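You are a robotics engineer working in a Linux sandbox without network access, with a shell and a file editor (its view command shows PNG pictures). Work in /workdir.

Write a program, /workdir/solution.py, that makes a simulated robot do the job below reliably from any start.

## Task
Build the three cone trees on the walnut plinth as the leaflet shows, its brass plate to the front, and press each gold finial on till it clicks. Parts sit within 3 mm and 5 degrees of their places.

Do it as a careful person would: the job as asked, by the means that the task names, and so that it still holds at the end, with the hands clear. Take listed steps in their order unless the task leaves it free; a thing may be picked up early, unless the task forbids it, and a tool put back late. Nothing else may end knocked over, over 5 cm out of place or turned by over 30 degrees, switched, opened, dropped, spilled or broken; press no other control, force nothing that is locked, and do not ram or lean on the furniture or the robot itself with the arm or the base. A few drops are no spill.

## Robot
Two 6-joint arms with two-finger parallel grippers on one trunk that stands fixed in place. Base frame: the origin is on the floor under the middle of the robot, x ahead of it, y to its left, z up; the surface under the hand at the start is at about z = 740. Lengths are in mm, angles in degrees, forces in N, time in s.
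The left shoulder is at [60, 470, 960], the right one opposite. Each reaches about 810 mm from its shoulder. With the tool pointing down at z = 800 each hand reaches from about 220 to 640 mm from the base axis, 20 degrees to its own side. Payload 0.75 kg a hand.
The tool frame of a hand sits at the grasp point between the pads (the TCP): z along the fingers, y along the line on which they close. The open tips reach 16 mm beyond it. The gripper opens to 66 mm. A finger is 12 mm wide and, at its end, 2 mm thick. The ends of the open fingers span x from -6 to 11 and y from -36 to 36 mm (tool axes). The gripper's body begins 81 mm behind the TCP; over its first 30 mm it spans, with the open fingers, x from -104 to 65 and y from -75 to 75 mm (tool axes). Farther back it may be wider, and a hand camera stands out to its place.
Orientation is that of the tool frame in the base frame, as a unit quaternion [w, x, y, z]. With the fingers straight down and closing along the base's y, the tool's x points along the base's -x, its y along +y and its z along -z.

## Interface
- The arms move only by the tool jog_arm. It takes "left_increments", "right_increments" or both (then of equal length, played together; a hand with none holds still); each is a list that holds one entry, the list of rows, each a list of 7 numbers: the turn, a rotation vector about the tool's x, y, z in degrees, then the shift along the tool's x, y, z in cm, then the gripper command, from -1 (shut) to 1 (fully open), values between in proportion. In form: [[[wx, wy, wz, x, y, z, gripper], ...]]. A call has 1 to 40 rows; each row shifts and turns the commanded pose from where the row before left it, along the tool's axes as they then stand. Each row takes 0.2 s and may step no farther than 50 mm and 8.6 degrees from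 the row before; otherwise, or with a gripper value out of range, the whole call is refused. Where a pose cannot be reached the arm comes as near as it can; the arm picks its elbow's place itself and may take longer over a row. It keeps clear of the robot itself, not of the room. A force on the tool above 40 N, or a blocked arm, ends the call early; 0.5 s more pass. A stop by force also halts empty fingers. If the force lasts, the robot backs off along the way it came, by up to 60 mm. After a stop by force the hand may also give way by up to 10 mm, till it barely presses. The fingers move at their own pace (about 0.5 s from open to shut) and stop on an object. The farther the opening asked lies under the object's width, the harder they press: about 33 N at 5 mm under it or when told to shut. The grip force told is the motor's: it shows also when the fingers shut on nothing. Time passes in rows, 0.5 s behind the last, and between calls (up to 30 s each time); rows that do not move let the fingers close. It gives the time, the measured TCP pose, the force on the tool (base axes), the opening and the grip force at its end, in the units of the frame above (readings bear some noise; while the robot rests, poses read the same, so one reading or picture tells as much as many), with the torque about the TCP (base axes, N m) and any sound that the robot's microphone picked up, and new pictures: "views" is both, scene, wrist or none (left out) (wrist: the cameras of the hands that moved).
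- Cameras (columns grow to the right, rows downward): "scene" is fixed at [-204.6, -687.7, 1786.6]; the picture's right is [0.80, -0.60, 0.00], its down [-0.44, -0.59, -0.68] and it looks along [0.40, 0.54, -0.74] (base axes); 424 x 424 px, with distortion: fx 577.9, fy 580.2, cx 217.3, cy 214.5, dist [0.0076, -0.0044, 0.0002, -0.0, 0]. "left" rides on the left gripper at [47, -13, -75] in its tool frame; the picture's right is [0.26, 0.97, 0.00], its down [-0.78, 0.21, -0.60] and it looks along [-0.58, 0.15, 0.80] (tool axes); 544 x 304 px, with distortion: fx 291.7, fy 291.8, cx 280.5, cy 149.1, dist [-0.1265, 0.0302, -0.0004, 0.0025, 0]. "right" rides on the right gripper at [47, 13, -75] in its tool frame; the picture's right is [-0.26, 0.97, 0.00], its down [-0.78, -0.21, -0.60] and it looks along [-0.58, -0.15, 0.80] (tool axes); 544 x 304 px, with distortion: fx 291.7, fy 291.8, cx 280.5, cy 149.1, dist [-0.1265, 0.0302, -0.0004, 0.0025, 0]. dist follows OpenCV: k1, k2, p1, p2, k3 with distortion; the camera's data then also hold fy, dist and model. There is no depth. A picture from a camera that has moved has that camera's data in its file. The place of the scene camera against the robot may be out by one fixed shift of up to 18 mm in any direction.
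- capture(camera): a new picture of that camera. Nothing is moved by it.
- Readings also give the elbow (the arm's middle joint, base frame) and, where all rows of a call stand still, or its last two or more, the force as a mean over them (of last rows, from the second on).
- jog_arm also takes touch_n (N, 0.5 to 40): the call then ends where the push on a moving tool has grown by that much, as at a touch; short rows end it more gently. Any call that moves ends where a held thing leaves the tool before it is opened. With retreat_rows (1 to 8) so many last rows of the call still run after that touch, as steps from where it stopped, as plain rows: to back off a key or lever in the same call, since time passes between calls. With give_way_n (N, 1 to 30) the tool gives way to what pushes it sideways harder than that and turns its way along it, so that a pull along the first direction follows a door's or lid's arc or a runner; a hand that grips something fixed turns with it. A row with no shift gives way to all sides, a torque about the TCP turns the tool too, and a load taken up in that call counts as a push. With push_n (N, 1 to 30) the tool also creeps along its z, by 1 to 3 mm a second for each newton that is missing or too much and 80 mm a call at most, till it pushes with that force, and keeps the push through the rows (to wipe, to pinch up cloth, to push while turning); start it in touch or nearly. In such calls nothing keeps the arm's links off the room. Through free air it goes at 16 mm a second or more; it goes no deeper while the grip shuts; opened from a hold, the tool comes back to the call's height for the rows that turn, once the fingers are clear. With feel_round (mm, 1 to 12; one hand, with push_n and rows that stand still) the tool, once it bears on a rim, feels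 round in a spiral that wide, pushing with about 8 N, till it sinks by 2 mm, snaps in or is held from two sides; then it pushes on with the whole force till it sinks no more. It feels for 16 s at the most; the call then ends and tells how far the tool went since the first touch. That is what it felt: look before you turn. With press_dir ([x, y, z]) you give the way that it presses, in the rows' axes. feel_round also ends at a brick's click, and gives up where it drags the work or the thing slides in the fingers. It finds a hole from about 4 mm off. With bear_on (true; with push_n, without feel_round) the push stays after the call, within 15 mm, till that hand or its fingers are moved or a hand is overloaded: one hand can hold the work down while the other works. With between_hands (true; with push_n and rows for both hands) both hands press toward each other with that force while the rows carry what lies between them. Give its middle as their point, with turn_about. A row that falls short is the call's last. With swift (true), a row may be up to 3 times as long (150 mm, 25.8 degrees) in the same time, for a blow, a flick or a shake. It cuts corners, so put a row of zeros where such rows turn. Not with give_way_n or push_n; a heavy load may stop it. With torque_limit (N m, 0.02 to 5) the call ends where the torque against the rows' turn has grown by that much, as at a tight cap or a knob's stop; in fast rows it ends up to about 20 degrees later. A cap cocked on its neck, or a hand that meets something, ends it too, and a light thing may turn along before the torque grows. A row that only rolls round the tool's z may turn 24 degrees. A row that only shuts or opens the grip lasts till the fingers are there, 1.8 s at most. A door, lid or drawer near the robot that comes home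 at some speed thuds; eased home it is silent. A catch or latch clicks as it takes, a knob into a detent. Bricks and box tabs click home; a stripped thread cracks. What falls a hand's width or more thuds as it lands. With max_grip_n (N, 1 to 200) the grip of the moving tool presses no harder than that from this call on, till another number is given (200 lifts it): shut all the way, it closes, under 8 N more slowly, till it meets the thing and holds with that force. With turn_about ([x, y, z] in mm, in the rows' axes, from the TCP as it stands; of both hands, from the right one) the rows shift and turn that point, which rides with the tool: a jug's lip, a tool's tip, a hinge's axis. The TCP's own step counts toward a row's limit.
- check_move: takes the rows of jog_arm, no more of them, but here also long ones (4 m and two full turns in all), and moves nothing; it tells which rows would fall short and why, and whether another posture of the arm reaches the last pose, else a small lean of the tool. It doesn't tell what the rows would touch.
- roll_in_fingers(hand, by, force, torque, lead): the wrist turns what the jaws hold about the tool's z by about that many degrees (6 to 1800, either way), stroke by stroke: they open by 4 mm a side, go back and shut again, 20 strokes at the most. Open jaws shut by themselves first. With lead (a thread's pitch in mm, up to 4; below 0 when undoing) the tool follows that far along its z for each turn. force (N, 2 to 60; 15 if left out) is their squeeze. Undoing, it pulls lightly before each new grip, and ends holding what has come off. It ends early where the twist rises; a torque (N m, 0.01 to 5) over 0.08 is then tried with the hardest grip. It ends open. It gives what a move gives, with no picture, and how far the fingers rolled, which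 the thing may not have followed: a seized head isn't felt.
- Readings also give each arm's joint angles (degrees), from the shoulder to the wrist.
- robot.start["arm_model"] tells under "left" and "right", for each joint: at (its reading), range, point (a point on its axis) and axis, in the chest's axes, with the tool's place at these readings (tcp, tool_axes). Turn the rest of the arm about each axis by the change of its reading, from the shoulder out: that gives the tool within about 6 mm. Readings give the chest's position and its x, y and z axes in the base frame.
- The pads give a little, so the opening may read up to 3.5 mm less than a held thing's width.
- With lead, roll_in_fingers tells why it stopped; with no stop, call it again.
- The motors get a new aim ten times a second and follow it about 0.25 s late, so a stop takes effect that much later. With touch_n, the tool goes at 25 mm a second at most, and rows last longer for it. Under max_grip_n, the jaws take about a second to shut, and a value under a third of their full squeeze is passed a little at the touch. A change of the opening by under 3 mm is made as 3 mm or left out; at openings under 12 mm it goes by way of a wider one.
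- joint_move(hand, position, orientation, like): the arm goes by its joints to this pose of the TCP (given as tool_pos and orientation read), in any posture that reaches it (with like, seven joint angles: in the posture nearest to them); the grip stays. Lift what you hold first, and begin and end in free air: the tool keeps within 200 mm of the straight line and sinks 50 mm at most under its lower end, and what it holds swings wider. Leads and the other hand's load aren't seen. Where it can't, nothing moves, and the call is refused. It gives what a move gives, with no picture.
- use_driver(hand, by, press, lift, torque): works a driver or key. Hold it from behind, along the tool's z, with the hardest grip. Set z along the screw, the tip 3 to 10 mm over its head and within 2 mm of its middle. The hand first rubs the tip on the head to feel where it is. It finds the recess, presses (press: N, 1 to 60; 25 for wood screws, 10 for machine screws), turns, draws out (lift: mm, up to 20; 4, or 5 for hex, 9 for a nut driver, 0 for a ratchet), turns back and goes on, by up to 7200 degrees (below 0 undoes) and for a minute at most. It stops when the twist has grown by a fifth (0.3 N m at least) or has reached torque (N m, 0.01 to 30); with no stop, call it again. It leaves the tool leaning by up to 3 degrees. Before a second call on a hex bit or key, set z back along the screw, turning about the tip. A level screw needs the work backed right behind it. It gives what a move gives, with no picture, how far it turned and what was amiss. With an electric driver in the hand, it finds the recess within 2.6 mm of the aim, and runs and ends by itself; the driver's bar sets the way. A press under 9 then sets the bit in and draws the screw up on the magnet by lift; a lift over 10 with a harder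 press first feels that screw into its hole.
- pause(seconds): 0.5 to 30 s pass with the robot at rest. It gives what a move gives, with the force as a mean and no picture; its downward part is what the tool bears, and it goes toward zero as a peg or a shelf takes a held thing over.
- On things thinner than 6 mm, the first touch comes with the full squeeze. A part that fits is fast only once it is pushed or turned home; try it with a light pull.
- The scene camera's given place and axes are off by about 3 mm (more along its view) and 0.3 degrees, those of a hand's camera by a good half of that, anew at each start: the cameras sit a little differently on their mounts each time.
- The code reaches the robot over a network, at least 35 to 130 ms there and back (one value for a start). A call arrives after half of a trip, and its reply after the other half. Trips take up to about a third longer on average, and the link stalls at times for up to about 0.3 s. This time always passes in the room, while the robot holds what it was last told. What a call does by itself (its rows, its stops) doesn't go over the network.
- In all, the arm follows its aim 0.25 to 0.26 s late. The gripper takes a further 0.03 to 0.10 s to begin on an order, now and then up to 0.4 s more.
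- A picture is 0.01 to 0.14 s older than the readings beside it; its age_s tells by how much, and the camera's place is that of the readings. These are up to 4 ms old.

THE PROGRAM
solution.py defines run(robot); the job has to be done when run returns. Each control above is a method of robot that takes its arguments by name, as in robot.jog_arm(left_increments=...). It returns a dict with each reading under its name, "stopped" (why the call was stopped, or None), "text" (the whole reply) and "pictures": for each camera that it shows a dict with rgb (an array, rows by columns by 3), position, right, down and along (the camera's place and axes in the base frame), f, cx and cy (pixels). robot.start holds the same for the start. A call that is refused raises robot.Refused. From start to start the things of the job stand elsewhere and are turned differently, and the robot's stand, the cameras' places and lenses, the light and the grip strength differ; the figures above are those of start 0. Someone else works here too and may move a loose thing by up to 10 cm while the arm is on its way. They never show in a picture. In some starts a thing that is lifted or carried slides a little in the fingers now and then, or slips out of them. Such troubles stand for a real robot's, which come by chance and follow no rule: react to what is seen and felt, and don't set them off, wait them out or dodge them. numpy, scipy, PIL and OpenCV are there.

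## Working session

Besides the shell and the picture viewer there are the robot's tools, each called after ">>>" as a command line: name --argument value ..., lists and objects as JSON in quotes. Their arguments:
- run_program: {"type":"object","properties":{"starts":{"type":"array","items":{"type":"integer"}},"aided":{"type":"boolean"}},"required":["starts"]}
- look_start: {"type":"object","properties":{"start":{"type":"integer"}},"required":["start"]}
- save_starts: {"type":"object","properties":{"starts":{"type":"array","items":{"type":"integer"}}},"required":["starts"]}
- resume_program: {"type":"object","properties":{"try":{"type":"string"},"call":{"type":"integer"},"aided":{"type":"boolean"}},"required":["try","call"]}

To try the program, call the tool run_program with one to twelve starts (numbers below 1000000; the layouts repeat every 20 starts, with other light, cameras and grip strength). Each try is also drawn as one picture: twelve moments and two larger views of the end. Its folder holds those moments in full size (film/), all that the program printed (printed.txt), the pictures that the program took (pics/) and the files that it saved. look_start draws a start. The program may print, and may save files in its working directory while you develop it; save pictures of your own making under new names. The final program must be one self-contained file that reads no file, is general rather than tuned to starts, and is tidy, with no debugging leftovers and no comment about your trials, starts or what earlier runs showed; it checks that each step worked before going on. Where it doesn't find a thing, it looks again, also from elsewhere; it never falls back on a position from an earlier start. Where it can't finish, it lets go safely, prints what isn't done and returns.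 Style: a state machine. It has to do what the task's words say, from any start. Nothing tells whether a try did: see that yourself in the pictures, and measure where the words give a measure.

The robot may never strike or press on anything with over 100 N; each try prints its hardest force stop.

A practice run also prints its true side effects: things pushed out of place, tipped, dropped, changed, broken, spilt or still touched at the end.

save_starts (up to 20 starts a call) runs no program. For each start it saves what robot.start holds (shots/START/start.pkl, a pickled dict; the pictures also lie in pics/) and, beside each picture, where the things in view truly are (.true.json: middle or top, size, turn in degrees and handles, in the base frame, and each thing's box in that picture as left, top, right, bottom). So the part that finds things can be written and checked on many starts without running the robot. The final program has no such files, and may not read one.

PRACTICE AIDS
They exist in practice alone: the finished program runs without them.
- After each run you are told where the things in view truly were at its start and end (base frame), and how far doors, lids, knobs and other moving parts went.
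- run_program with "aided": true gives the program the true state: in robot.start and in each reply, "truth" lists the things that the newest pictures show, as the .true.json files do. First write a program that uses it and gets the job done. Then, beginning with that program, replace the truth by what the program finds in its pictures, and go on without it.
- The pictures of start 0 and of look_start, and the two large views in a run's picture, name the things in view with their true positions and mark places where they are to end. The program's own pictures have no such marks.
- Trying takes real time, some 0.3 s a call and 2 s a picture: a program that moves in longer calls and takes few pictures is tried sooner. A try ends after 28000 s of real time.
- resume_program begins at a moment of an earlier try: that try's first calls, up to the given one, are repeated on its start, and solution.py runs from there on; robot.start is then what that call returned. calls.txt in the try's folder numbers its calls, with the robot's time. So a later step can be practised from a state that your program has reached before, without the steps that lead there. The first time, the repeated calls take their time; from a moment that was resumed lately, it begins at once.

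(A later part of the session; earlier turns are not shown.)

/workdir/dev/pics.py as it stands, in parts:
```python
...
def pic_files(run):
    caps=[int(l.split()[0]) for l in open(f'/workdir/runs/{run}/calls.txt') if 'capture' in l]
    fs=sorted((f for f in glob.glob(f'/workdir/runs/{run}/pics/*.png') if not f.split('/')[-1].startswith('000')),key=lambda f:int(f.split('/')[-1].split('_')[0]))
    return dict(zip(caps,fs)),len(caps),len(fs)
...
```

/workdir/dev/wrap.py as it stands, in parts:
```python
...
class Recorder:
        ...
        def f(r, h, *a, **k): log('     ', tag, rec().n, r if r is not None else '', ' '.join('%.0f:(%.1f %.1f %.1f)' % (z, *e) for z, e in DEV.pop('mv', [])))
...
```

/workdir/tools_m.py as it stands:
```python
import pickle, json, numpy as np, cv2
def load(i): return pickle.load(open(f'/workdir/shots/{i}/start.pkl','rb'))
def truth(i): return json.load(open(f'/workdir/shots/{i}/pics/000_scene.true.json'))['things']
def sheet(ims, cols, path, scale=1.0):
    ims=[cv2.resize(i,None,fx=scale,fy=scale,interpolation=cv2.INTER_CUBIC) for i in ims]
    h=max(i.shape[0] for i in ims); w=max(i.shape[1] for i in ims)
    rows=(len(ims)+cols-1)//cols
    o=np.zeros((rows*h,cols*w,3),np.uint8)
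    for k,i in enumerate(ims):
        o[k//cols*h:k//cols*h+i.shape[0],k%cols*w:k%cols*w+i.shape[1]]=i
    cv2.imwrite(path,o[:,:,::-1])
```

```bash
cd /workdir && cat src/65_hold.py src/60_plan.py
```

```text
# ----------------------------------------------------------------------------- a part in the hand

IN_HAND = (0.8, 0.7, 0.8, 0.4, 0.8, 0.4)
SLID = (4.0, 0.7, 4.0, 1.0, 6.0, 1.0)
# Offsets to try at a mouth: along the camera's line of sight, which it judges worst, and across it.
PECKS = [(0, 0), (1.4, 0), (-1.4, 0), (0, 1.3), (0, -1.3), (2.9, 0), (-2.9, 0)]


class Hold:
    """A part in a hand's fingers; its moves are those of the part's foot."""

    def __init__(self, hand, part):
        self.hand, self.kind = hand, part.kind
        self.rot, pos = hand.pose()
        pose = part.pose.within(self.rot, pos)
        axis = unit(pose.axis * [1, 0, 1])
        self.gripped = Pose(pose.at(self.kind.grip) * [1, 0, 1] - self.kind.grip * axis, axis)
        self.load = Part(self.kind, self.gripped)

    def look(self):
        """A picture, in which the part's place in the fingers is measured anew."""
        view = self.hand.look()
        shape, views, pivot = self.kind.shape, [view.from_tool()], self.kind.grip
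        pose, support = fit_pose(shape, self.gripped, views, IN_HAND, pivot)
        swings = (0,) if support > 0.38 else (0, -15, 15, -30, 30, -45, 45)
        guesses = [self.gripped.stepped(np.array([0, 0, 0, 0, swing, 0.0]), pivot) for swing in swings]
        slid, better = max((fit_pose(shape, guess, views, SLID, pivot) for guess in guesses), key=lambda fit: fit[1])
        if better > max(support + 0.12, 0.35):
            pose = self.gripped = slid
        self.load.pose = pose
        self.hand.view = view.past(Solid(self.load.surface()), *view.tool)
        return self.hand.view

    def firm(self):
        """Whether the fingers' opening tells that the part is between them."""
        return abs(self.hand.opening - self.kind.width) < 4.8

    def pose(self):
        return self.load.pose.moved(*self.hand.pose())

    def check(self, axis=UP):
        """Looks at the part, and aims the tool so that the part's axis is the given one."""
        view = self.look()
        now = self.rot @ self.load.pose.axis
        tilt = angle_between(now, axis)
        if not self.firm() or tilt > (3 if self.kind.role == "rod" else 12):
            raise Trouble(f"the {self.kind.name} has slid in the fingers")
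        if tilt > 0.7:
            self.rot = turn(tilt * unit(np.cross(now, axis))) @ self.rot
        return view

    def tool_place(self, foot):
        return foot - self.rot @ self.load.pose.foot

    def move(self, foot, **options):
        self.hand.slide(self.rot, self.tool_place(foot), **options)

    def rise(self, height):
        """Draws the part straight up till its foot is at that height."""
        foot = self.pose().foot
        for z in np.linspace(foot[2], height, max(int((height - foot[2]) / 10), 0) + 2)[1:]:
            self.move(foot * [1, 1, 0] + z * UP, step=5.0)

    def sink(self, start, end, step, patience):
        """Works the foot down a line to its end; False once it makes no headway so many times."""
        aim = lowest = self.pose().foot[2]
        stalls, strain = 0, np.zeros(6)
        while lowest > end[2] and stalls < patience:
            urge = 2.0 * max(stalls - 1, 0)
            aim = max(aim - step, lowest - max(step, 6) - urge, end[2] - 3.5 - urge)
            foot = end + (start - end) * np.clip((aim - end[2]) / (start[2] - end[2]), 0, 1)
            self.move(foot * [1, 1, 0] + aim * UP, step=5.0, free=False)
            height = self.pose().foot[2]
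            reached, wanted = (self.hand.joints(self.rot, self.tool_place(foot * [1, 1, 0] + z * UP)) for z in (height, aim))
            made_up = self.hand.make_up(0.45, (wanted - reached) * np.clip(1 - (lowest - height) / step, 0, 1))
            stalls = stalls + (height > aim + 3) if height > lowest - 0.8 else 0
            strain = strain + made_up if stalls else np.zeros(6)
            lowest = min(lowest, height)
        self.hand.lead = self.hand.lead + strain
        return lowest <= end[2]

    def enter(self, mouth):
        """Pecks about a mouth till the foot passes it; gives the place at which it did."""
        for along, across in PECKS:
            spot = mouth + along * np.cross(self.rot[:, 1], UP) + across * self.rot[:, 1] * [1, 1, 0]
            for above in (8, 5, 2.5):
                self.move(spot + above * UP)
            if self.sink(spot, spot - 4 * UP, 2.5, 3):
                return spot - 4 * UP
            self.move(spot + 5 * UP, free=False)
            self.check()
        raise Trouble(f"the {self.kind.name} did not go on")

    def set_down(self, start, seat):
        """Lowers the part till it is on its seat or bears on something; gives its height over the seat."""
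        near = seat + (start - seat) * min(0.9, 8 / (start[2] - seat[2]))
        if self.sink(start, near, 8, 5):
            self.sink(near, seat + UP, 2.5, 2)
        return self.pose().foot[2] - seat[2]

    def centre(self, foot):
        """Corrects till the foot hangs just at a place."""
        for _ in range(12):
            if np.linalg.norm((self.pose().foot - foot) * [1, 1, 0.3]) < 0.7:
                break
            self.move(foot)


# ----------------------------------------------------------------------------- choosing postures

AZIMUTHS = np.arange(-180, 180, 6.0)
LEANS = (35, 25, 45, 55, 70, 90, 18, 10)
STAND_OFF = 65.0
DESCENT = 6.0
HOVER = 17.0
LIFT = 45.0
PAD_MIDDLE = 3.0
# A finial is pressed with the palm, whose slot takes its spike, while the fingers stand open round the tree.
PALM = np.array([-1.2, 0.0, -68.7])
SPIKE = 17.0
PRESS_STAND_OFF = 88.0


def way_cost(q, gap, least=2.5):
    """Prefers room, and postures away from full stretch and from the joints' limits."""
    q = np.nan_to_num(q)
    excess = [(60 - q[..., 2]) / 22, (32 - q[..., 4]) / 9, (q[..., 4] - 105) / 9, np.abs(q[..., 3]) / 45,
              (np.abs(q[..., 5]) - 60) / 50]
    strain = sum(np.maximum(term, 0) ** 2 for term in excess).max(1)
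    return np.where(gap >= least, strain + (np.maximum(12 - gap, 0) / 4) ** 2, np.inf)


def grip_pose(scene, part, rot):
    """Where the tool stands when it grips a part with that rotation, and by how much the floor holds it up."""
    kind = part.kind
    place = part.pose.at(kind.grip) - rot @ [PAD_MIDDLE, 0, kind.depth]
    halves = np.outer([-1, 1], [kind.width / 2, kind.opening / 2 + 2]).ravel()
    tips = box((-1, 8), halves, (16.5,)) @ np.swapaxes(rot, -1, -2) + place[..., None, :]
    raised = np.maximum((scene.floor_at(tips) - 1.5 - tips[..., 2]).max(-1), 0)
    return place + raised[..., None] * UP, raised


def press_pose(finial, rot):
    return finial.pose.at(SPIKE) - rot @ PALM


def planned_load(kind, lean):
    """A part as it would sit in the fingers, in the tool's axes."""
    axis = UP @ attitude(0, lean)
    return Part(kind, Pose([PAD_MIDDLE, 0, kind.depth] - kind.grip * axis, axis))


def best_pick(kin, things, scene, part, lean):
    """The cost of the best way to pick a part up, with the tool's rotation and the fingers' opening."""
    kind = part.kind
    rots = frame_of(part.pose.axis) @ attitude(AZIMUTHS, lean)
    places, raised = grip_pose(scene, part, rots)
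    ups, backs = np.array([0, 1, 0.6, 0])[:, None] * DESCENT, np.array([0, 0, 0.4, 1])[:, None] * STAND_OFF
    ways = places[:, None] + ups * UP - backs * rots[:, None, :, 2]
    others = [thing for thing in things if thing is not part]
    if not part.stands() and part.bounds()[0][2] > PLINTH_TOP - 8:
        others = [thing for thing in others if thing is not scene.plinth]
    floor = TABLE_TOP - 3
    lifts = places[:, None] + np.array([[0, 0, 20], [0, 0, LIFT]])
    lifting = Space(kin, others, kind.width).along(rots[:, None], lifts, floor)[1]
    picks = []
    for opening, penalty in ((kind.opening, 0.0), (kind.width + 11, 2.5)):
        q, gap = Space(kin, others, opening).along(rots[:, None], ways, floor)
        own = Space(kin, [part], opening).along(rots[:, None], ways, floor)[1]
        gap = np.where((own > 1.5) & (raised < 6.5), np.minimum(gap, lifting), -1)
        cost = way_cost(q, gap) + (raised / 2.5) ** 2 + penalty
        picks.append((cost.min(), rots[cost.argmin()], opening))
    return min(picks, key=lambda pick: pick[0])


def best_seating(kin, things, load, seat, entry, least=5.5):
    """The cost of the best way to lower a load from entry into a pose, and the tool's rotation."""
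    forward = unit(np.cross([0, 1, 0], load.pose.axis))
    upright = np.array([forward, np.cross(load.pose.axis, forward), load.pose.axis])
    rots = frame_of(seat.axis) @ about(2, AZIMUTHS) @ upright
    places = np.linspace(entry + HOVER * UP, seat.foot + 2 * UP, 5) - (rots @ load.pose.foot)[:, None]
    retreat = places[:, -1:] - np.array([[0.4], [1]]) * STAND_OFF * rots[:, None, :, 2]
    ways = np.concatenate([places, retreat], 1)
    cost = way_cost(*Space(kin, things, load.kind.opening).along(rots[:, None], ways, BOARD_TOP - 1), least)
    return cost.min(), rots[cost.argmin()]


def best_press(kin, things, finial):
    """The cost of the best way to press a finial home, and the tool's rotation."""
    azimuths, leans = (grid.ravel() for grid in np.meshgrid(AZIMUTHS, (0, 5, 10, 15, 20, 25, 32)))
    rots = attitude(azimuths, leans)
    ways = press_pose(finial, rots)[:, None] - np.array([[0], [0.4], [1]]) * PRESS_STAND_OFF * rots[:, None, :, 2]
    others = [thing for thing in things if thing is not finial]
    q, gap = Space(kin, others, FULL_OPENING).along(rots[:, None], ways)
    # The arm is softest sideways, and the slot steadies the rod better if it doesn't run that way.
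    sideways = np.maximum(55 - np.abs(np.nan_to_num(q[:, 0, 5])), 0)
    cost = way_cost(q, gap) + (leans / 14) ** 2 + (sideways / 35) ** 2
    return cost.min(), rots[cost.argmin()]


def vantages(space, eye, marks, near, ignoring, rng):
    """Up to two postures, close to a given one, from which the camera sees the marks from different sides.

    eye is the camera's view in the tool's axes."""
    swing, lean, reach, u, v = rng.uniform((-65, 0, 100, 0.12, 0.15), (65, 42, 210, 0.88, 0.85), (1200, 5)).T
    across = space.kin.pose(near)[0][:, 1]
    rots = attitude(np.degrees(np.arctan2(-across[0], across[1])) + swing, lean)
    spots = eye.eye + reach[:, None] * eye.rays(np.column_stack([u, v]) * eye.size)
    places = marks[0] - (rots @ spots[..., None])[..., 0]
    seen = eye.sees((marks - places[:, None]) @ rots, 8).mean(1)
    keep = np.flatnonzero(seen > 0.5)
    q, gap = space.along(rots[keep, None], places[keep, None])
    keep, q, gap = keep[gap > 14], q[gap > 14], gap[gap > 14]
    if not len(keep):
        return []
    eyes = places[keep] + rots[keep] @ eye.eye
    lines = marks + np.linspace(0.05, 0.8, 16)[:, None, None, None] * (eyes[:, None] - marks)
    hidden = (gaps(lines, [thing for thing in space.things if thing not in ignoring]) < 1).any(0).mean(1)
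    effort = np.linalg.norm((q[:, 0] - near) * JOINT_LEVERS, axis=1)
    cost = 12 * (1 - seen[keep] + hidden) + 0.5 * way_cost(q, gap - 10) + reach[keep] / 100 + effort / 300
    bearings = unit(eyes - marks[0])
    first = cost.argmin()
    apart = np.degrees(np.arccos(np.clip(bearings @ bearings[first], -1, 1)))
    second = (cost + (np.maximum(40 - apart, 0) / 16) ** 2).argmin()
    return [q[i, 0] for i in dict.fromkeys((second, first))]
```

```bash
cd /workdir && cat src/46_find.py src/37_parts.py src/40_fit.py
```

```text
# ----------------------------------------------------------------------------- finding parts

class Plan:
    """Top-down maps of a patch of the table, put together from several pictures."""

    CELL = 2.0

    def __init__(self, views, low, high):
        self.views = views
        xs, ys = (np.arange(a, b, self.CELL) for a, b in zip(low, high))
        self.grid = np.stack(np.meshgrid(xs, ys, [0.0], indexing="ij"), -1)[:, :, 0]
        self.levels = {}

    def level(self, height):
        """Mean edge directions, as doubled angles, on a level plane."""
        if height not in self.levels:
            coarse, size = self.grid[::4, ::4] + height * UP, self.grid.shape[1::-1]
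            edges, weights = 0.0, 0.0
            cells = np.stack(np.meshgrid(np.arange(size[0]), np.arange(size[1])), -1).astype(np.float32) / 4
            for view in self.views:
                near = np.clip(400 / np.linalg.norm(coarse - view.eye, axis=-1), 0, 1.3) ** 3
                seen = cv2.erode((view.sees(coarse) * near).astype(np.float32), np.ones((3, 3)))
                weight = cv2.remap(seen, cells, None, cv2.INTER_LINEAR)[..., None]
                uv = cv2.remap(view.project(coarse).astype(np.float32), cells, None, cv2.INTER_LINEAR)
                light = cv2.remap(view.light, uv, None, cv2.INTER_LINEAR)
                dx, dy = (cv2.Sobel(light, -1, i, 1 - i, scale=0.125) for i in (0, 1))
                xx, yy, xy = ((a * b).sum(2) for a, b in ((dx, dx), (dy, dy), (dx, dy)))
                floor = (0.12 * cv2.remap(view.level, uv, None, cv2.INTER_LINEAR)) ** 2 + 1e-9
                edges = edges + weight * np.dstack([xx - yy, 2 * xy]) / (xx + yy + floor)[..., None]
                weights = weights + weight
            self.levels[height] = edges / (weights + 0.5)
        return self.levels[height]

    def match(self, corners, height):
        """How well a closed, level outline about each cell lies on edges."""
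        reach = int(np.abs(corners).max() / self.CELL) + 4
        kernel, total = np.zeros((2 * reach + 1, 2 * reach + 1, 2)), 0.0
        for a, b in zip(corners, np.roll(corners, -1, 0)):
            length, twice = np.linalg.norm(b - a), 2 * np.arctan2(*(b - a)[1::-1])
            count = int(2 * length) + 1
            cells = np.rint((a + np.outer((np.arange(count) + 0.5) / count, b - a)) / self.CELL).astype(int) + reach
            np.add.at(kernel, (cells[:, 0], cells[:, 1]), -length / count * np.array([np.cos(twice), np.sin(twice)]))
            total += length
        kernel, edges = cv2.GaussianBlur(kernel, (0, 0), 0.5) / total, self.level(height)
        return sum(cv2.filter2D(edges[..., k], -1, kernel[..., k], borderType=cv2.BORDER_CONSTANT) for k in (0, 1))

    def best_turn(self, corners, height, angles):
        """For each cell the best match of an outline turned by one of the angles, and that angle."""
        best, turns = -np.inf, 0.0
        for angle in angles:
            scores = self.match(corners @ about(2, angle).T, height)
            best, turns = np.maximum(best, scores), np.where(scores > best, angle, turns)
        return best, turns

    def peaks(self, scores, count, apart=10.0):
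        size = 2 * int(apart / self.CELL) + 1
        tops = scores >= cv2.dilate(scores, np.ones((size, size)))
        order = np.argsort(-scores[tops])[:count]
        return [tuple(cell) for cell in np.argwhere(tops)[order]]


def rectangle(depth, width):
    return np.array([[-1, -1, 0], [1, -1, 0], [1, 1, 0], [-1, 1, 0]]) * [depth / 2, width / 2, 0]


TABLE_TOP = 738.0
BOARD_TOP = 746.0
STANDING = (2.0, 2.0, 0.3, 0.3, 0.3, 0.0)
TILTED = (2.5, 2.5, 2.0, 3.5, 3.5, 0.0)
LYING = (1.5, 1.5, 0.5, 1.0, 1.0, 6.0)
TABLE_AREA = (180.0, -640.0), (780.0, 640.0)
LEAST_MATCH = {"spool": 0.42, "disc": 0.42, "cone": 0.4, "collar": 0.3, "finial": 0.3}
LEAST_SUPPORT = {"rod": 0.28, "spool": 0.38, "disc": 0.38, "cone": 0.4, "collar": 0.3, "finial": 0.38}


def nearest_views(views, point, count=6):
    return sorted((view for view in views if view.sees(point)), key=lambda view: np.linalg.norm(view.eye - point))[:count]


def gold(view, points, middle):
    """How golden (0 to 1) points look: gold has far less blue than what lies round the middle."""
    light = sample(view.light, view.project(np.vstack([middle + 26 * RING, points])))
    blue = light[:, 2] / (light.sum(1) + 0.003)
    return np.clip(1 - blue[len(RING):] / np.median(blue[:len(RING)]), 0, 1)


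def finial_pose(standing, views):
    """A finial stands, unless its gold spike shows beside the ball."""
    ball = standing.at(BALL)
    axes = heading(np.arange(0, 360, 7.5))
    golden, counts = 0.0, 0.5
    for view in views:
        spikes = ball + 14.5 * axes
        clear = view.sees(spikes) & (np.linalg.norm(np.cross(spikes - ball, unit(ball - view.eye)), axis=1) > 12.8)
        golden, counts = golden + clear * gold(view, spikes, ball), counts + clear
    if np.max(golden / counts) < 0.35:
        return standing
    axis = unit(np.maximum(golden / counts - 0.25, 0) ** 2 @ axes)
    return Pose(ball - BALL * axis, axis)


def fit_finial(standing, views, spread):
    """The pose of a finial whose ball is about where a standing one's would be, and its support."""
    standing, _ = fit_pose(BALL_SHAPE, standing, views, spread)
    if not views or np.mean([gold(view, standing.at(BALL) + 6 * RING, standing.at(BALL)) for view in views]) < 0.5:
        return standing, 0.0
    guess = finial_pose(standing, views)
    return fit_pose(FINIAL, guess, views, STANDING if guess.axis[2] > 0.5 else LYING, BALL)


def resting_pose(kind, spot, views, board):
    """The way that a part rests with its top over a spot, and how well the pictures bear it out."""
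    shape, spot = kind.shape, spot * [1, 1, 0]
    local = (spot - board.middle) @ board.rot
    beyond = np.abs(local[:2]) - board.half[:2]
    outward = board.rot[:, beyond.argmax()] * np.sign(local[beyond.argmax()])
    views = nearest_views(views, spot + (BOARD_TOP + shape.height / 2) * UP)
    if kind.role == "finial":
        return fit_finial(Pose(spot + (BOARD_TOP if beyond.max() < 0 else TABLE_TOP) * UP), views, STANDING)
    fits = []
    if beyond.max() < 3:
        fits.append(fit_pose(shape, Pose(spot + BOARD_TOP * UP), views, STANDING))
    if beyond.max() > shape.radius - 3:
        fits.append(fit_pose(shape, Pose(spot + TABLE_TOP * UP), views, STANDING))
    if 0 < beyond.max() < shape.radius + 12:
        axis = unit(UP + outward * 8 / (1.4 * shape.radius + 5))
        guess = Pose(spot + (BOARD_TOP - 2.5) * UP - shape.height * axis * [1, 1, 0], axis)
        fits.append(fit_pose(shape, guess, views, TILTED, shape.height))
    return max(fits, key=lambda fit: fit[1])


def ring_match(plan, kind, floor):
    return np.mean([plan.match(radius * RING, floor + height) for radius, height in kind.rings], 0)


def find_upright(plan, kind, board, known, wanted):
    """Up to so many further parts of a kind that stand (finials may lie) clear of the known ones."""
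    scores = ring_match(plan, kind, BOARD_TOP)
    found = []
    for cell in plan.peaks(scores, 14):
        spot = plan.grid[cell] + (BOARD_TOP + 10) * UP
        if len(found) == wanted or scores[cell] < LEAST_MATCH[kind.role]:
            break
        if any(thing.distance(spot) < min(kind.shape.radius - 6, 10) for thing in known + found):
            continue
        pose, support = resting_pose(kind, spot, plan.views, board)
        if support > LEAST_SUPPORT[kind.role]:
            found.append(Part(kind, pose))
    return found


def overlaps(part, things):
    return (gaps(part.surface(), things) < 1).mean() > 0.55 or gaps(part.middle(), things) < 1


def fallen_guesses(plan, kind):
    """Poses, upright or lying and at any level up to the plinth's, with their outlines' matches; the best first."""
    shape, guesses = kind.shape, []
    side = np.array([[z - shape.height / 2, r, 0] for r, z in shape.outline])
    angles = np.arange(0, 360 if kind.taper else 180, 600 / shape.height)
    if kind.role == "rod":
        angles = angles[np.abs(angles % 90 - 45) < 41]  # The edges of board and table look like rods.
    for floor in (BOARD_TOP - 3, BOARD_TOP + 12, PLINTH_TOP):
        if kind.rings:
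            scores = ring_match(plan, kind, floor)
            guesses += [(scores[cell], Pose(plan.grid[cell] + floor * UP)) for cell in plan.peaks(scores, 30)]
        if kind.role in ("rod", "spool", "cone"):
            level = kind.lying(floor * UP, 0).at(shape.height / 2)[2]
            scores, turns = plan.best_turn(np.vstack([side, side[::-1] * [1, -1, 1]]), level, angles)
            guesses += [(scores[cell], kind.lying(plan.grid[cell] + floor * UP, turns[cell]))
                        for cell in plan.peaks(scores, 30, 20)]
    return sorted(guesses, key=lambda guess: -guess[0])


def find_fallen(plan, kind, known):
    """A part of that kind wherever it has come to rest, in a list of one or none."""
    shape, middle, is_rod, fits = kind.shape, kind.shape.height / 2, kind.role == "rod", []
    spread = np.append([3, 3, 5], np.array([1, 1, 0.5]) * min(9, 300 / middle))
    guesses = (guess for match, guess in fallen_guesses(plan, kind)
               if match > 0.52 * is_rod and not overlaps(Part(kind, guess), known))
    for guess in itertools.islice(guesses, 16):
        views = nearest_views(plan.views, guess.at(middle))
        if kind.role == "finial":
            fits.append(fit_finial(guess, views, (2, 2, 4, 0, 0, 0)))
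            continue
        pose = fit_pose(shape, guess, views, spread, middle)[0]
        for pose in [pose] + [Pose(pose.at(shape.height), -pose.axis)] * is_rod:
            fits.append(fit_pose(shape, pose, views, spread / 2, middle))
    fits = sorted((fit for fit in fits if fit[1] > (0.3 if is_rod else 0.41)), key=lambda fit: -fit[1])
    return [part for part in (Part(kind, pose) for pose, _ in fits) if not overlaps(part, known)][:1]


def find_board(plan):
    """The board under the parts, by the three edges that the robot's stand cannot hide."""
    scores, angles = plan.best_turn(rectangle(380, 900)[[0, 1, 2, 3, 2, 1]], BOARD_TOP, np.arange(-6, 6.1, 0.5))
    cell = plan.peaks(scores, 1)[0]
    return Block(plan.grid[cell] + (BOARD_TOP - 4) * UP, (380, 900, 8), about(2, angles[cell]))


def find_plinth(plan, last):
    """The plinth's holes, by the outline of its top; it is turned about as it was last seen."""
    was = np.degrees(np.arctan2(last.rot[1, 0], last.rot[0, 0]))
    scores, angles = plan.best_turn(rectangle(90, 320), PLINTH_TOP, was + np.arange(-30, 30.1, 0.75))
    cell = plan.peaks(scores, 1)[0]
    if scores[cell] < 0.3:
        raise Trouble("the plinth was not found")
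    middle, across = PLINTH_FACE.height / 2, heading(angles[cell] + 90)
    guess = Pose(plan.grid[cell] + PLINTH_TOP * UP - middle * across, across)
    pose, _ = fit_pose(PLINTH_FACE, guess, plan.views, (1.2, 1.2, 0.2, 0, 0, 0.5), middle)
    return pose.at(middle) + np.outer([-1, 0, 1], HOLE_PITCH * pose.axis)


def find_rack(plan, plinth):
    """The rack in which the rods come."""
    scores, angles = plan.best_turn(rectangle(30, 200), BOARD_TOP + 25, np.arange(-20.0, 21))
    scores[plinth.distance(plan.grid + PLINTH_TOP * UP) < 15] = 0
    cell = plan.peaks(scores, 1)[0]
    if scores[cell] < 0.4:
        raise Trouble("the rack was not found")
    return Block(plan.grid[cell] + (BOARD_TOP + 12.5) * UP, (32, 202, 25), about(2, angles[cell]))


def find_rods(plan, rack, kinds):
    """Those of the rods that stand in the rack."""
    fits = []
    for offset in (-70, 0, 70):
        guess = Pose(rack.middle + offset * rack.rot[:, 1] - 12.5 * UP)
        views = nearest_views(plan.views, guess.at(135), 8)
        fits.append([fit_pose(kind.shape, guess, views, (2, 2, 0.2, 0.7, 0.7, 0)) for kind in kinds])
    orders = itertools.permutations(range(3), len(kinds))
    order = max(orders, key=lambda slots: sum(fits[s][i][1] for i, s in enumerate(slots)))
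    return [Part(kinds[i], fits[s][i][0]) for i, s in enumerate(order) if fits[s][i][1] > LEAST_SUPPORT["rod"]]


def find_leaflet(plan, rack):
    """The leaflet on its stand, which leans back behind the rack."""
    scores, angles = plan.best_turn(rectangle(0, 420), TABLE_TOP, np.arange(-25.0, 26))
    behind = plan.grid - rack.middle
    scores[(behind[..., 0] < 75) | (behind[..., 0] > 200) | (np.abs(behind[..., 1]) > 200)] = 0
    cell = plan.peaks(scores, 1)[0]
    rot = about(2, angles[cell]) @ about(1, 22)
    return Block(plan.grid[cell] + TABLE_TOP * UP + rot @ [48, 0, 160], (100, 520, 360), rot)


# ----------------------------------------------------------------------------- the parts

TENON_LENGTH = 11.2


def rod_shape(length):
    shoulder = length - TENON_LENGTH
    return Shape([(0, 0), (3.7, 0), (4.95, 1.3), (4.95, shoulder - 0.9), (4.05, shoulder), (2.95, shoulder),
                  (2.95, length - 1.2), (1.7, length), (0, length)], smooth=(1, 2, 4, 6))


def disc_shape(radius):
    return Shape([(5.5, 0), (radius, 0), (radius, 3.2), (radius - 6.5, 3.2), (radius - 6.5, 8), (11, 8), (11, 20),
                  (5.5, 20)])


def cone_shape(radius, height):
    return Shape([(radius - 2, 0), (radius, 0), (8.4, height + 0.9), (6.5, height + 0.9)])


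SPOOL = Shape([(5.5, 0.8), (16.8, 0), (16.8, 3.1), (15, 4.8), (15, 29.8), (16.8, 31.5), (16.8, 34.6), (5.5, 33.7)])
COLLAR = Shape([(21.2, 3.2), (22, 3.2), (25.3, 7), (22, 17), (18, 19)], ragged=(2, 3))
FINIAL = Shape([(3.2, 0), (7.6, 0), (9.9, 3), (11.25, 6.5), (11.5, 10.5), (11.3, 14.5), (9.6, 18.3), (5, 23.1), (0, 30.6)],
               smooth=range(1, 8))
HOLE = Shape([(0, 0), (5.4, 0), (0, 0.01)])
TENON = Shape([(0, 0), (2.95, 0), (2.95, 10), (1.7, TENON_LENGTH), (0, TENON_LENGTH)], smooth=(2,))
ROD_TOP = rod_shape(60)
PLINTH_FACE = Oblong(89.3, 319.2)
BALL = 11.0
BALL_SHAPE = Shape([(11.3 * np.sin(a), BALL - BALL * np.cos(a)) for a in np.linspace(0, np.pi, 9)], smooth=range(9))


@dataclasses.dataclass(eq=False)
class Kind:
    """What a part looks like, how it is held and how high above the plinth its foot belongs."""

    name: str
    role: str
    shape: Shape
    rings: tuple
    seat: float
    grip: float
    depth: float
    width: float
    opening: float
    force: float
    taper: float = 0.0

    def lying(self, spot, azimuth):
        """The pose of such a part on its side, with its middle over a spot on the floor."""
        axis = unit(heading(azimuth) - self.taper * UP)
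        foot = spot - self.shape.height / 2 * axis * [1, 1, 0]
        return Pose(foot + self.shape.radius / np.hypot(1, self.taper) * UP, axis)


def rod(name, length):
    return Kind(name, "rod", rod_shape(length), (), -22.0, max(44, length - 132), 7, 9.9, 32, 200)


def disc(name, radius):
    return Kind(name, "disc", disc_shape(radius), ((radius, 3), (11, 20), (5.3, 20)), 34.0, 19.5, 9, 22, 42, 200)


def cone(name, radius, height):
    rings = ((radius, 3), (8.5, height), (6.5, height))
    return Kind(name, "cone", cone_shape(radius, height), rings, 37.2, height - 22, 8, 31.5, 52, 19, 0.235)


def collar(cone_height):
    return Kind("collar", "collar", COLLAR, ((19, 20), (25, 3)), cone_height - 21.3, 12, 9, 50.5, 66, 25)


def finial(cone_height):
    return Kind("finial", "finial", FINIAL, ((11.8, 11),), cone_height + 39.0, 12, 10, 22.5, 44, 200)


SPOOL_KIND = Kind("spool", "spool", SPOOL, ((17, 34), (5.3, 34)), 0.0, 32, 8, 34, 54, 200)
# The leaflet: its steps in order, each with the trees from the robot's right to its left.
LEAFLET = [
    [rod("short rod", 151.5), rod("long rod", 191.5), rod("medium rod", 171.5)],
    [SPOOL_KIND] * 3,
    [disc("small disc", 29), disc("large disc", 39), disc("medium disc", 34)],
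    [cone("brocade cone", 27.5, 80), cone("paisley cone", 37.5, 120), cone("striped cone", 32.5, 100)],
    [collar(80), collar(120), collar(100)],
    [finial(80), finial(120), finial(100)],
]


class Part:
    def __init__(self, kind, pose):
        self.kind, self.pose = kind, pose

    def stands(self):
        return self.pose.axis[2] > 0.7

    def middle(self):
        return self.pose.at(self.kind.shape.height / 2)

    def top(self):
        return self.pose.at(self.kind.shape.height)

    def surface(self):
        return self.kind.shape.surface() @ frame_of(self.pose.axis).T + self.pose.foot

    def bounds(self):
        ends = np.array([self.pose.foot, self.top()])
        girth = self.kind.shape.radius * np.sqrt(np.maximum(1 - self.pose.axis ** 2, 0))
        return ends.min(0) - girth, ends.max(0) + girth

    def distance(self, points):
        offsets = points - self.pose.foot
        height = offsets @ self.pose.axis
        radius = np.sqrt(np.maximum((offsets ** 2).sum(-1) - height ** 2, 0))
        return self.kind.shape.distance(radius, height)


class Block:
    """A box that the hands keep away from."""

    def __init__(self, middle, size, rot=np.eye(3)):
        self.middle, self.half, self.rot = np.array(middle, float), np.array(size) / 2, rot

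    def bounds(self):
        reach = np.abs(self.rot) @ self.half
        return self.middle - reach, self.middle + reach

    def beyond(self, points):
        """How far points lie outside each pair of faces."""
        return np.abs((points - self.middle) @ self.rot) - self.half

    def distance(self, points):
        return np.linalg.norm(np.maximum(self.beyond(points), 0), axis=-1)


# ----------------------------------------------------------------------------- fitting edges

class Pose:
    """Where a turned part is: the middle of its foot, and its axis."""

    def __init__(self, foot, axis=UP):
        self.foot = np.array(foot, float)
        self.axis = unit(np.array(axis, float))

    def at(self, height):
        return self.foot + height * self.axis

    def moved(self, rot, pos):
        return Pose(rot @ self.foot + pos, rot @ self.axis)

    def within(self, rot, pos):
        return Pose((self.foot - pos) @ rot, self.axis @ rot)

    def stepped(self, step, pivot):
        """Shifted by step[:3] and turned by step[3:] (degrees) about the point at that height."""
        axis = turn(step[3:]) @ self.axis
        return Pose(self.at(pivot) + step[:3] - pivot * axis, axis)


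class Trace:
    """The picture's edges across the curves of a model."""

    def __init__(self, view, points, tangents, pivot, axis, window):
        uv = view.project(points)
        along = unit(view.project(points + 0.05 * tangents) - uv)
        across = along[:, ::-1] * [1, -1]
        shift = np.stack([((view.project(points + 0.05 * e) - uv) * across).sum(1) for e in np.eye(3)], 1) / 0.05
        self.jacobian = np.hstack([shift, np.radians(np.cross(points - pivot, shift))])
        self.swelling = (unit(np.cross(axis, np.cross(points - pivot, axis))) * shift).sum(1, keepdims=True)
        self.offsets = np.arange(-np.ceil(window), np.ceil(window) + 0.1, 0.5)
        reach = np.arange(-np.ceil(window) - 1, np.ceil(window) + 1.1, 0.5)
        line = uv[:, None] + reach[:, None] * across[:, None]
        before, on, after = (sample(view.light, line + k * along[:, None]) for k in (-1.0, 0.0, 1.0))
        mean = (before + on + after) / 3
        slope = np.linalg.norm(mean[:, 2:] - mean[:, :-2], axis=-1)
        aslant = np.linalg.norm(after - before, axis=-1)[:, 1:-1] / 2
        contrast = np.maximum(slope - 1.3 * aslant, 0)[:, 1:-1] / sample(view.level, line[:, 2:-2])
        self.strength = contrast ** 2 / (contrast ** 2 + 0.15 ** 2)
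        low, mid, high = slope[:, :-2], slope[:, 1:-1], slope[:, 2:]
        self.peaks = np.where((mid >= low) & (mid > high), self.strength, 0.0)
        self.peak_at = self.offsets + np.clip(0.25 * (high - low) / np.maximum(2 * mid - low - high, 1e-6), -0.3, 0.3)

    def scores(self, steps):
        """Summed edge strength for each trial step of the model."""
        index = np.rint((steps @ self.jacobian.T - self.offsets[0]) * 2).astype(int)
        padded = np.pad(self.strength, ((0, 0), (1, 1)))
        return padded[np.arange(len(padded)), np.clip(index + 1, 0, padded.shape[1] - 1)].sum(1)

    def pulls(self, step, sigma):
        """For each point the likeliest edge's offset, and its weight."""
        likely = self.peaks * np.exp(-0.5 * ((self.peak_at - (self.jacobian @ step[:6])[:, None]) / sigma) ** 2)
        rows, best = np.arange(len(likely)), likely.argmax(1)
        return self.peak_at[rows, best], likely[rows, best]


def visible_edges(view, shape, pose, spacing_px=2.5):
    """The shape's edge points and tangents in the room that the view should show."""
    frame = frame_of(pose.axis)
    distance = np.linalg.norm(pose.at(shape.height / 2) - view.eye)
    points, tangents = shape.edges((view.eye - pose.foot) @ frame, spacing_px * distance / view.focal[0])
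    points, tangents = points @ frame.T + pose.foot, tangents @ frame.T
    keep = view.sees(points)
    return points[keep], tangents[keep]


def traces_of(shape, pose, views, pivot, spread):
    """A trace for each view that shows the shape, as wide as the spread calls for."""
    traces = []
    for view in views:
        middle = pose.at(shape.height / 2)
        scale = view.focal[0] / np.linalg.norm(middle - view.eye)
        if view.inside(view.project(middle), -scale * max(shape.radius, shape.height / 2)):
            points, tangents = visible_edges(view, shape, pose)
            play = spread[:3].max() + np.radians(spread[3:].max()) * max(shape.radius, shape.height - pivot, pivot)
            if len(points) >= 8:
                traces.append(Trace(view, points, tangents, pose.at(pivot), pose.axis, min(3 + 2.5 * play * scale, 80)))
    return traces


def fit_pose(shape, guess, views, spread, pivot=0.0):
    """Lays a shape on the pictures' edges. Gives its pose and the share of its edges found.

    spread is how far the guess may be off: three shifts, and three turns about the point at
    the pivot's height. Edges may all show a little outside or inside the shape."""
    spread = np.array(spread, float) + 1e-3
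    traces = traces_of(shape, guess, views, pivot, spread)
    count = sum(len(trace.jacobian) for trace in traces)
    if count < 20:
        return guess, 0.0
    noise = np.random.default_rng(0).normal(size=(1200, 6)) * spread
    best = np.zeros((1, 6))
    for width in (1.2, 0.4, 0.15, 0.06):
        steps = np.vstack([best, np.resize(best, noise.shape) + width * noise])
        scores = sum(trace.scores(steps) for trace in traces) / count - 0.006 * ((steps / spread) ** 2).sum(1)
        best = steps[np.argsort(-scores)[:12]]
    total, firmness = best[0], np.append(spread, 0.15) ** -2
    for sigmas in ((2.0, 1.4, 1.0), (1.0, 0.8, 0.8)):
        traces = traces_of(shape, guess.stepped(total, pivot), views, pivot, np.zeros(6))
        if not traces:
            return guess, 0.0
        jacobian, step = np.vstack([np.hstack([trace.jacobian, trace.swelling]) for trace in traces]), np.zeros(7)
        for sigma in sigmas:
            offsets, weights = np.hstack([trace.pulls(step, sigma) for trace in traces])
            weighed = jacobian.T * weights
            step = np.linalg.solve(weighed @ jacobian + np.diag(firmness), weighed @ offsets - firmness * [*total, 0])
        total = total + step[:6]
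    return guess.stepped(total, pivot), float(weights.mean())
```

```bash
cd /workdir && cat dev/expU.py dev/one.py dev/pics.py dev/wrap.py; cat build.sh
```

```text
def ramp(hold, seat, top, tag):
    hand = hold.hand; place, contact = hold.tool_place(seat), hold.load.pose.at(hold.kind.grip)
    log('RAMP', tag, 'lean %.0f' % angle_between(-hold.rot[:, 2], UP), 'q', hand.q, 'at', hold.pose().foot - seat, hand.opening)
    for f in np.arange(2, top + 1, 2.0):
        if hand.clicked or hold.pose().foot[2] < seat[2] - 4 - 3 * (tag == 'wedge'): break
        t0 = time.perf_counter(); hand.push(hold.rot, place, contact, [f - 1, f])
        log('  STEP', f, hold.pose().foot - seat, np.array(hand.reply[hand.name + '_force']), hand.opening, hand.reply[hand.name + '_grasp_force'], hand.heard, 'wall %.2f' % (time.perf_counter() - t0))
    print(tag[0], 'L%.0f' % angle_between(-hold.rot[:, 2], UP), f - 2, hand.clicked, end='; ')
    hand.relax()
def seen(hand, seat):
    hand.look(); log('  SEE', [(t['name'].split()[-1], t['centre'], t['tilt']) for t in DEV['rec'].truth if np.linalg.norm((t['centre'] - seat)[:2]) < 25])
_mate = Job.mate
def mate(j):
    nxt = _mate(j); hold = j.hold; hand = hold.hand
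    if hold.kind.role != 'finial': return nxt
    seat = j.scene.way_onto(j.move.tree)[0].foot
    hold.sink(hold.pose().foot * [1, 1, 0] + (seat[2] + 5) * UP, seat + 2 * UP, 2.5, 2)
    DEV['nf'] = DEV.get('nf', 0) + 1
    if DEV['nf'] < 3: ramp(hold, seat, 24, 'plain'); seen(hand, seat)
    if not hand.clicked:
        hand.set_opening(34, rest=3)
        axis = UP @ hold.rot
        hold.load.pose = Pose(np.array([3.5, 0, 21.0]) - 12 * axis, axis)
        hold.move(seat + 4 * UP); hold.centre(seat + 1.5 * UP); seen(hand, seat)
        hand.set_opening(16, rest=4)
        ramp(hold, seat, 28, 'wedge'); seen(hand, seat)
    return nxt
Job.mate = mate
import os
def one_tree(K):
    Scene.step = lambda s: len(s.trees[K])
    Scene.wanted = lambda s: {K: LEAFLET[len(s.trees[K])][K]} if len(s.trees[K]) < 6 else {}
class Done(BaseException): pass
def show(K):
    r = DEV['rec'].capture(camera='scene'); Y = DEV['job'].scene.holes[K]
    T = sorted((t for t in r['truth'] if np.hypot(*(t['centre'] - Y)[:2]) < 40), key=lambda t: t['centre'][2])
    log('   T', ' '.join('%s(%.0f,%.0f,%.0f t%d y%.0f)' % (t['name'].split()[-1][:3], *t['centre'], t['tilt'], t['yaw']) for t in T))
import glob,json,numpy as np
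from PIL import Image
def pic_files(run):
    caps=[int(l.split()[0]) for l in open(f'/workdir/runs/{run}/calls.txt') if 'capture' in l]
    fs=sorted((f for f in glob.glob(f'/workdir/runs/{run}/pics/*.png') if not f.split('/')[-1].startswith('000')),key=lambda f:int(f.split('/')[-1].split('_')[0]))
    return dict(zip(caps,fs)),len(caps),len(fs)
def get(run,n): return np.array(Image.open(pic_files(run)[0][n]).convert('RGB'))


# ===== development wrapper (not part of the final program)
import pickle, time, traceback, sys
np.set_printoptions(precision=1, suppress=True, linewidth=170)
LOGF = None
def log(*a): print(*a, file=LOGF, flush=True)
class Recorder:
    def __init__(s, robot):
        s.robot, s.start, s.Refused, s.n, s.t = robot, robot.start, robot.Refused, 0, 0
        s.f = open('tape0000.pkl', 'wb'); pickle.dump(dict(robot.start), s.f); s.truth = []
    def __getattr__(s, name):
        def call(**k):
            r = getattr(s.robot, name)(**k); s.n += 1; s.t = r.get('t', s.t)
            if s.f.tell() > 33e6: s.f = open('tape%04d.pkl' % s.n, 'wb')
            pickle.dump((name, k, dict(r)), s.f); s.f.flush()
            if name == 'capture': s.truth = r.get('truth') or []
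            odd = [l for l in r['text'].split('\n') if l.startswith('heard') or 'reach' in l]
            if r.get('stopped') or odd: log('      !!', s.n, r.get('stopped'), odd)
            return r
        return call
DEV = {}
def wrap(owner, name, after=None, before=None):
    fn = getattr(owner, name) if not isinstance(owner, dict) else owner[name]
    def w(*a, **k):
        if before: before(*a, **k)
        r = fn(*a, **k)
        if after: after(r, *a, **k)
        return r
    w.__name__ = name
    if isinstance(owner, dict): owner[name] = w
    else: setattr(owner, name, w)
def tilt(p): return angle_between(p.axis, UP)
def near_truth(name, P):
    T = [t for t in DEV['rec'].truth if name.split()[-1] in t['name']]
    if not T: return ''
    t = min(T, key=lambda t: np.linalg.norm(np.array(t['centre']) - P)); return f"T{t['centre']} {t['tilt']}"
def instrument():
    rec = lambda: DEV['rec']
    for n in [n for n in ('calibrate survey choose approach grasp carry sight mate leave release recover finish press inspect straighten').split() if hasattr(Job, n)]:
        wrap(Job, n, before=lambda j, n=n: log(f'[{rec().n} t{rec().t:.0f} c{time.process_time():.0f}] {n}'))
    def chosen(r, j):
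        m = j.move
        if m: log('   ==', m.hand.name, ('press ' if r.__name__ == 'press' else '') + m.part.kind.name, m.part.pose.foot, 'tilt %.0f' % tilt(m.part.pose), '->', m.tree, m.rest and (m.rest.foot, m.rest.axis), 'lean %.0f' % angle_between(-m.rot[:, 2], m.part.pose.axis), 'q', m.hand.kin.joints(m.rot, grip_pose(j.scene, m.part, m.rot)[0]))
    wrap(Job, 'choose', after=chosen, before=lambda j: open('state_%d.pkl' % rec().n, 'wb').write(freeze(j)))
    def stock(r, s, plan, held=None): log('   stock', len(s.loose), [(p.kind.name.split()[0][:5], *p.pose.foot.round().astype(int).tolist(), round(tilt(p.pose))) for p in s.loose], 'holes', s.holes.ravel())
    wrap(Scene, 'take_stock', after=stock)
    wrap(Job, 'review', before=lambda j: j.tours and log('   REVIEW', *[(p.middle() - h)[:2] for h, t in zip(j.scene.holes, j.scene.trees) for p in (t[3], t[5])]))
    wrap(Job, 'plan_nudge', after=lambda m, j, tree, part: log('   NUDGE', m.hand.name, part.kind.name, tree, 'lean %.0f' % angle_between(-m.rot[:, 2], UP)))
    FITS = open('fits.pkl', 'wb')
    wrap(HandView, '__init__', after=lambda r, v, *a: setattr(v, 'n', rec().n))
    def record(who, r, shape, guess, views, spread, pivot):
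        name = next((k.name for st in LEAFLET for k in st if k.shape is shape), None) or next(k for k, v in globals().items() if v is shape)
        vs = [(v.n, v.rot, v.eye, [(a, b, [x.corners.astype('f4') for x in c]) for a, b, c in v.screens], v.tool) for v in views]
        pickle.dump(dict(who=who, name=name, n=rec().n, guess=(guess.foot, guess.axis), spread=spread, pivot=pivot, views=vs, pose=(r[0].foot, r[0].axis), support=r[1], truth=rec().truth), FITS); FITS.flush()
    def fitted(r, shape, guess, views, spread, pivot=0.0):
        who = sys._getframe(2).f_code.co_name
        if who == 'look' and spread is IN_HAND: record(who, r, shape, guess, views, spread, pivot)
        if who in ('resting_pose', 'find_rods', '<listcomp>', '<genexpr>', 'look', 'fit_finial', 'find_fallen'): return
        record(who, r, shape, guess, views, spread, pivot)
        log('   fit', who, 'd', r[0].at(pivot) - guess.at(pivot), 'foot', r[0].foot, 'tilt %.1f sup %.2f' % (tilt(r[0]), r[1]), near_truth(DEV['job'].move.part.kind.name, r[0].foot) if DEV['job'].move else '')
    wrap(globals(), 'fit_pose', after=fitted)
    def looked(r, h):
        p = h.load.pose; log('   held', rec().n, p.at(h.kind.grip), 'lean %.1f side %.1f' % (np.degrees(np.arctan2(-p.axis[0], -p.axis[2])), np.degrees(p.axis[1])), 'open', h.hand.opening, 'mid', h.pose().at(h.kind.shape.height / 2), near_truth(h.kind.name, h.pose().foot))
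    wrap(Hold, 'look', after=looked)
    def held(r, h, hand, part): log('   grip', h.gripped.at(h.kind.grip), 'lean %.1f' % np.degrees(np.arctan2(-h.gripped.axis[0], -h.gripped.axis[2])), 'open', hand.opening, 'y off %.1f' % part.pose.within(*hand.pose()).at(h.kind.grip)[1])
    wrap(Hold, '__init__', after=held)
    def moved(r, h, foot, **k): DEV.setdefault('mv', []).append((foot[2], h.pose().foot - foot))
    wrap(Hold, 'move', after=moved)
    def flush(tag):
        def f(r, h, *a, **k): log('     ', tag, rec().n, r if r is not None else '', ' '.join('%.0f:(%.1f %.1f %.1f)' % (z, *e) for z, e in DEV.pop('mv', [])))
        return f
    wrap(Hold, 'sink', after=flush('sink')); wrap(Hold, 'centre', after=flush('centre'))
    wrap(globals(), 'collar_on', after=lambda r, cone, views: log('   collar', r and (r.foot - cone.top())[2]))
    def pushed(r, hand, rot, pos, contact, force): log('      push', max(force), 'z %.1f' % (hand.pose()[1] + hand.pose()[0] @ contact)[2], hand.pose()[1] + hand.pose()[0] @ contact - pos - rot @ contact, np.array(hand.reply[hand.name + '_force']), hand.opening)
    wrap(Hand, 'push', after=pushed)
    def travelled(r, hand, corners, *a, **k):
        if DEV['job'].scene: log('      go', hand.name, len(corners), hand.q, 'miss', hand.pose()[1] - hand.kin.pose(corners[-1])[1])
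    wrap(Hand, 'travel', after=travelled)
    wrap(Scene, 'sits', after=lambda r, s, tree, part, views: log('   book', tree, part.kind.name, r, len(views)))
    wrap(Trouble, '__init__', before=lambda s, *a: log('   TROUBLE', rec().n, *a))
    wrap(Job, '__init__', before=lambda j, r: DEV.update(job=j))
import io, base64, zlib
def freeze(job):
    class P(pickle.Pickler):
        def persistent_id(s, o):
            if o is DEV['rec']: return ('robot',)
            if isinstance(o, Kind): return ('kind',) + next((i, k) for i, st in enumerate(LEAFLET) for k, x in enumerate(st) if x is o)
            if isinstance(o, type) and o.__name__ in ('Job Hand Kinematics Scene Block Part Pose Move').split(): return ('cls', o.__name__)
            if isinstance(o, dict) and 'text' in o or isinstance(o, View): return ('none',)
    f = io.BytesIO(); d = {k: v for k, v in job.__dict__.items() if k not in ('move', 'hold')}; P(f).dump(d); return f.getvalue()
def thaw(data):
    class U(pickle.Unpickler):
        def persistent_load(s, p):
            return {'robot': lambda: DEV['rec'], 'kind': lambda: LEAFLET[p[1]][p[2]], 'cls': lambda: globals()[p[1]], 'none': lambda: None}[p[0]]()
    return U(io.BytesIO(data)).load()
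RESUME = None
def real_run(robot):
    job = Job(robot)
    if RESUME:
        job.__dict__.update(thaw(zlib.decompress(base64.b64decode(RESUME[1])))); robot.n = RESUME[0]
        for h in job.hands: h.read(robot.start) if h.name + '_opening' in robot.start else None; h.look()
        job.calibrate = job.choose
    job.run()
def run(robot):
    global LOGF
    LOGF = open('log.txt', 'w'); DEV['rec'] = Recorder(robot); instrument()
    try: real_run(DEV['rec'])
    except Exception:
        log(traceback.format_exc()); print(traceback.format_exc()[-200:])
    s = DEV['job'].scene
    print('built', [len(t) for t in s.trees] if s else None, 'calls', DEV['rec'].n, 'cpu %.0f' % time.process_time(), 'MB', __import__('resource').getrusage(0).ru_maxrss // 1024)
#!/bin/bash
cd /workdir; cat src/*.py > solution.py; [ "$1" = final ] || cat dev/wrap.py >> solution.py; python3 -m py_compile solution.py && python3 -m pyflakes solution.py 2>/dev/null | head
```

```bash
cd /workdir && cat dev/lib.py | head -40; cat runs/040_start212/printed.txt; python3 - <<'E'
import sys; sys.path.insert(0,'dev')
from pics import *
m,a,b=pic_files('040_start212'); print(a,b)
L=[l.split() for l in open('runs/040_start212/calls.txt')]
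print(L[:3])
t={int(l[0]):l for l in L if l[0].isdigit()}
ks=sorted(m)
out=[]
for k in ks:
    out.append((k,t[k][1:4],m[k].split('/')[-1]))
print(' '.join('%d:%s:%s'%(k,x[0],f[:-4]) for k,x,f in out[140:230]))
E
```

```text
import pickle,glob,sys,time
sys.path.insert(0,'/workdir'); sys.path.insert(0,'/workdir/dev')
for f in sorted(glob.glob('/workdir/src/*.py')): exec(compile(open(f).read(),f,'exec'))
from tools_m import sheet
np.set_printoptions(precision=2,suppress=True,linewidth=170)
STARTS=(21,23,27,28,29,33,35,38)
def survey(st): return pickle.load(open(f'/workdir/runs/017_start{st}/out.pkl','rb'))
def truths(L):
    T=[]
    for h,r in L:
        for t in r['truth']:
            if not any(t['name']==u['name'] and np.linalg.norm(np.subtract(t['centre'],u['centre']))<5 for u in T): T.append(t)
    return T
def crop(V,P,half,pts,out=460,gain=True,cols=None):
    c=V.project(np.array(P,float)); s=V.focal[0]/((np.array(P)-V.eye)@V.rot)[2]; w=half*s; z=out/(2*w)
    M=np.array([[z,0,out/2-z*c[0]],[0,z,out/2-z*c[1]]]); im=cv2.warpAffine(V.rgb,M,(out,out),flags=cv2.INTER_CUBIC)
    if gain: im=np.clip((im/max(np.percentile(im,97),1))**.8*235,0,255).astype('u1')
    for k,p in enumerate(V.project(pts) if len(pts) else []):
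        u=M@[*p,1]
        if abs(u).max()<5000: cv2.circle(im,(int(u[0]*8),int(u[1]*8)),8,(0,255,255) if cols is None else cols[k],-1,cv2.LINE_AA,3)
    return im
def nominal_mounts():
    from tools_m import load
    out={}
    for h in ('left','right'):
        Rs=[];ps=[]
        for i in range(20):
            s=load(i); w,x,y,z=s[h+'_orientation']; R=Rotation.from_quat([x,y,z,w]).as_matrix(); V=View(s['pictures'][h]); Rs.append(R.T@V.rot); ps.append(R.T@(V.eye-s[h+'_tool_pos']))
        out[h]=(Rotation.from_matrix(Rs).mean().as_matrix(),np.mean(ps,0))
    return out
import os
if not os.path.exists('/workdir/tmp/mounts.pkl'): pickle.dump(nominal_mounts(),open('/workdir/tmp/mounts.pkl','wb'))
MOUNTS=pickle.load(open('/workdir/tmp/mounts.pkl','rb'))
def survey_views(st,cal=None):
    L=survey(st); K={h:Kinematics(1 if h=='right' else -1) for h in MOUNTS}
    for h in K:
        K[h].mount=MOUNTS[h]
        if cal is not None: K[h].cal=cal[h]
    return [HandView(r['pictures'][h],K[h],66) for h,r in L],K,truths(L)
def tape(run):
trouble: the finial is no longer where it was
trouble: the finial is no longer where it was
trouble: the finial is no longer where it was
trouble: the finial is no longer where it was
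trouble: the finial is no longer where it was
trouble: the finial is no longer where it was
trouble: the finial is no longer where it was
trouble: the finial is no longer where it was
trouble: the finial is no longer where it was
trouble: the fingers missed the finial
trouble: the finial is no longer where it was
trouble: the finial is no longer where it was
566 566
[['1', '3.8', 's', 'jog_arm'], ['2', '7.0', 's', 'jog_arm'], ['3', '8.8', 's', 'jog_arm']]
756:951.6:808_left 773:968.0:825_left 775:971.8:827_left 777:975.2:829_left 780:980.2:832_left 787:987.7:840_left 789:993.6:842_left 807:1010.5:860_left 809:1014.5:862_left 811:1017.0:864_left 814:1025.1:867_left 821:1032.7:874_left 823:1039.2:877_left 839:1054.6:893_left 842:1066.2:896_right 844:1069.2:898_right 847:1075.5:901_right 853:1084.6:907_left 855:1087.2:909_left 857:1090.8:911_left 859:1095.1:914_left 861:1097.7:916_left 863:1099.8:918_left 865:1102.2:920_left 867:1105.1:922_left 869:1107.7:924_left 871:1111.3:926_left 873:1113.8:928_left 876:1120.4:931_right 878:1123.0:933_right 880:1126.7:935_right 882:1130.9:937_right 884:1133.6:939_right 886:1135.4:941_right 888:1137.9:943_right 890:1140.7:945_right 892:1143.3:947_right 894:1147.0:949_right 896:1149.4:951_right 899:1166.1:955_right 901:1168.5:957_right 904:1175.5:960_right 910:1184.9:966_left 912:1187.9:968_left 914:1191.8:970_left 916:1197.2:972_left 918:1199.2:974_left 920:1201.9:976_left 922:1204.1:978_left 924:1207.2:980_left 926:1210.2:982_left 928:1214.0:984_left 930:1216.5:987_left 933:1223.1:990_right 935:1226.0:992_right 937:1230.6:994_right 939:1234.8:996_right 941:1237.7:998_right 943:1239.9:1000_right 945:1242.6:1002_right 947:1245.0:1004_right 949:1247.8:1006_right 951:1250.9:1008_right 953:1252.9:1010_right 956:1267.4:1013_right 958:1270.0:1015_right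 961:1276.7:1018_right 967:1286.0:1025_left 969:1288.7:1027_left 971:1293.3:1029_left 973:1298.2:1031_left 975:1301.2:1033_left 977:1303.5:1035_left 979:1305.3:1037_left 981:1308.4:1039_left 983:1311.4:1041_left 985:1315.1:1043_left 987:1317.3:1045_left 990:1323.7:1048_right 992:1326.2:1050_right 994:1329.5:1052_right 996:1334.3:1054_right 998:1337.2:1056_right 1000:1339.8:1058_right 1002:1343.1:1060_right 1004:1345.5:1062_right 1006:1348.4:1065_right 1008:1351.8:1067_right 1010:1354.3:1069_right 1013:1371.0:1072_right
```

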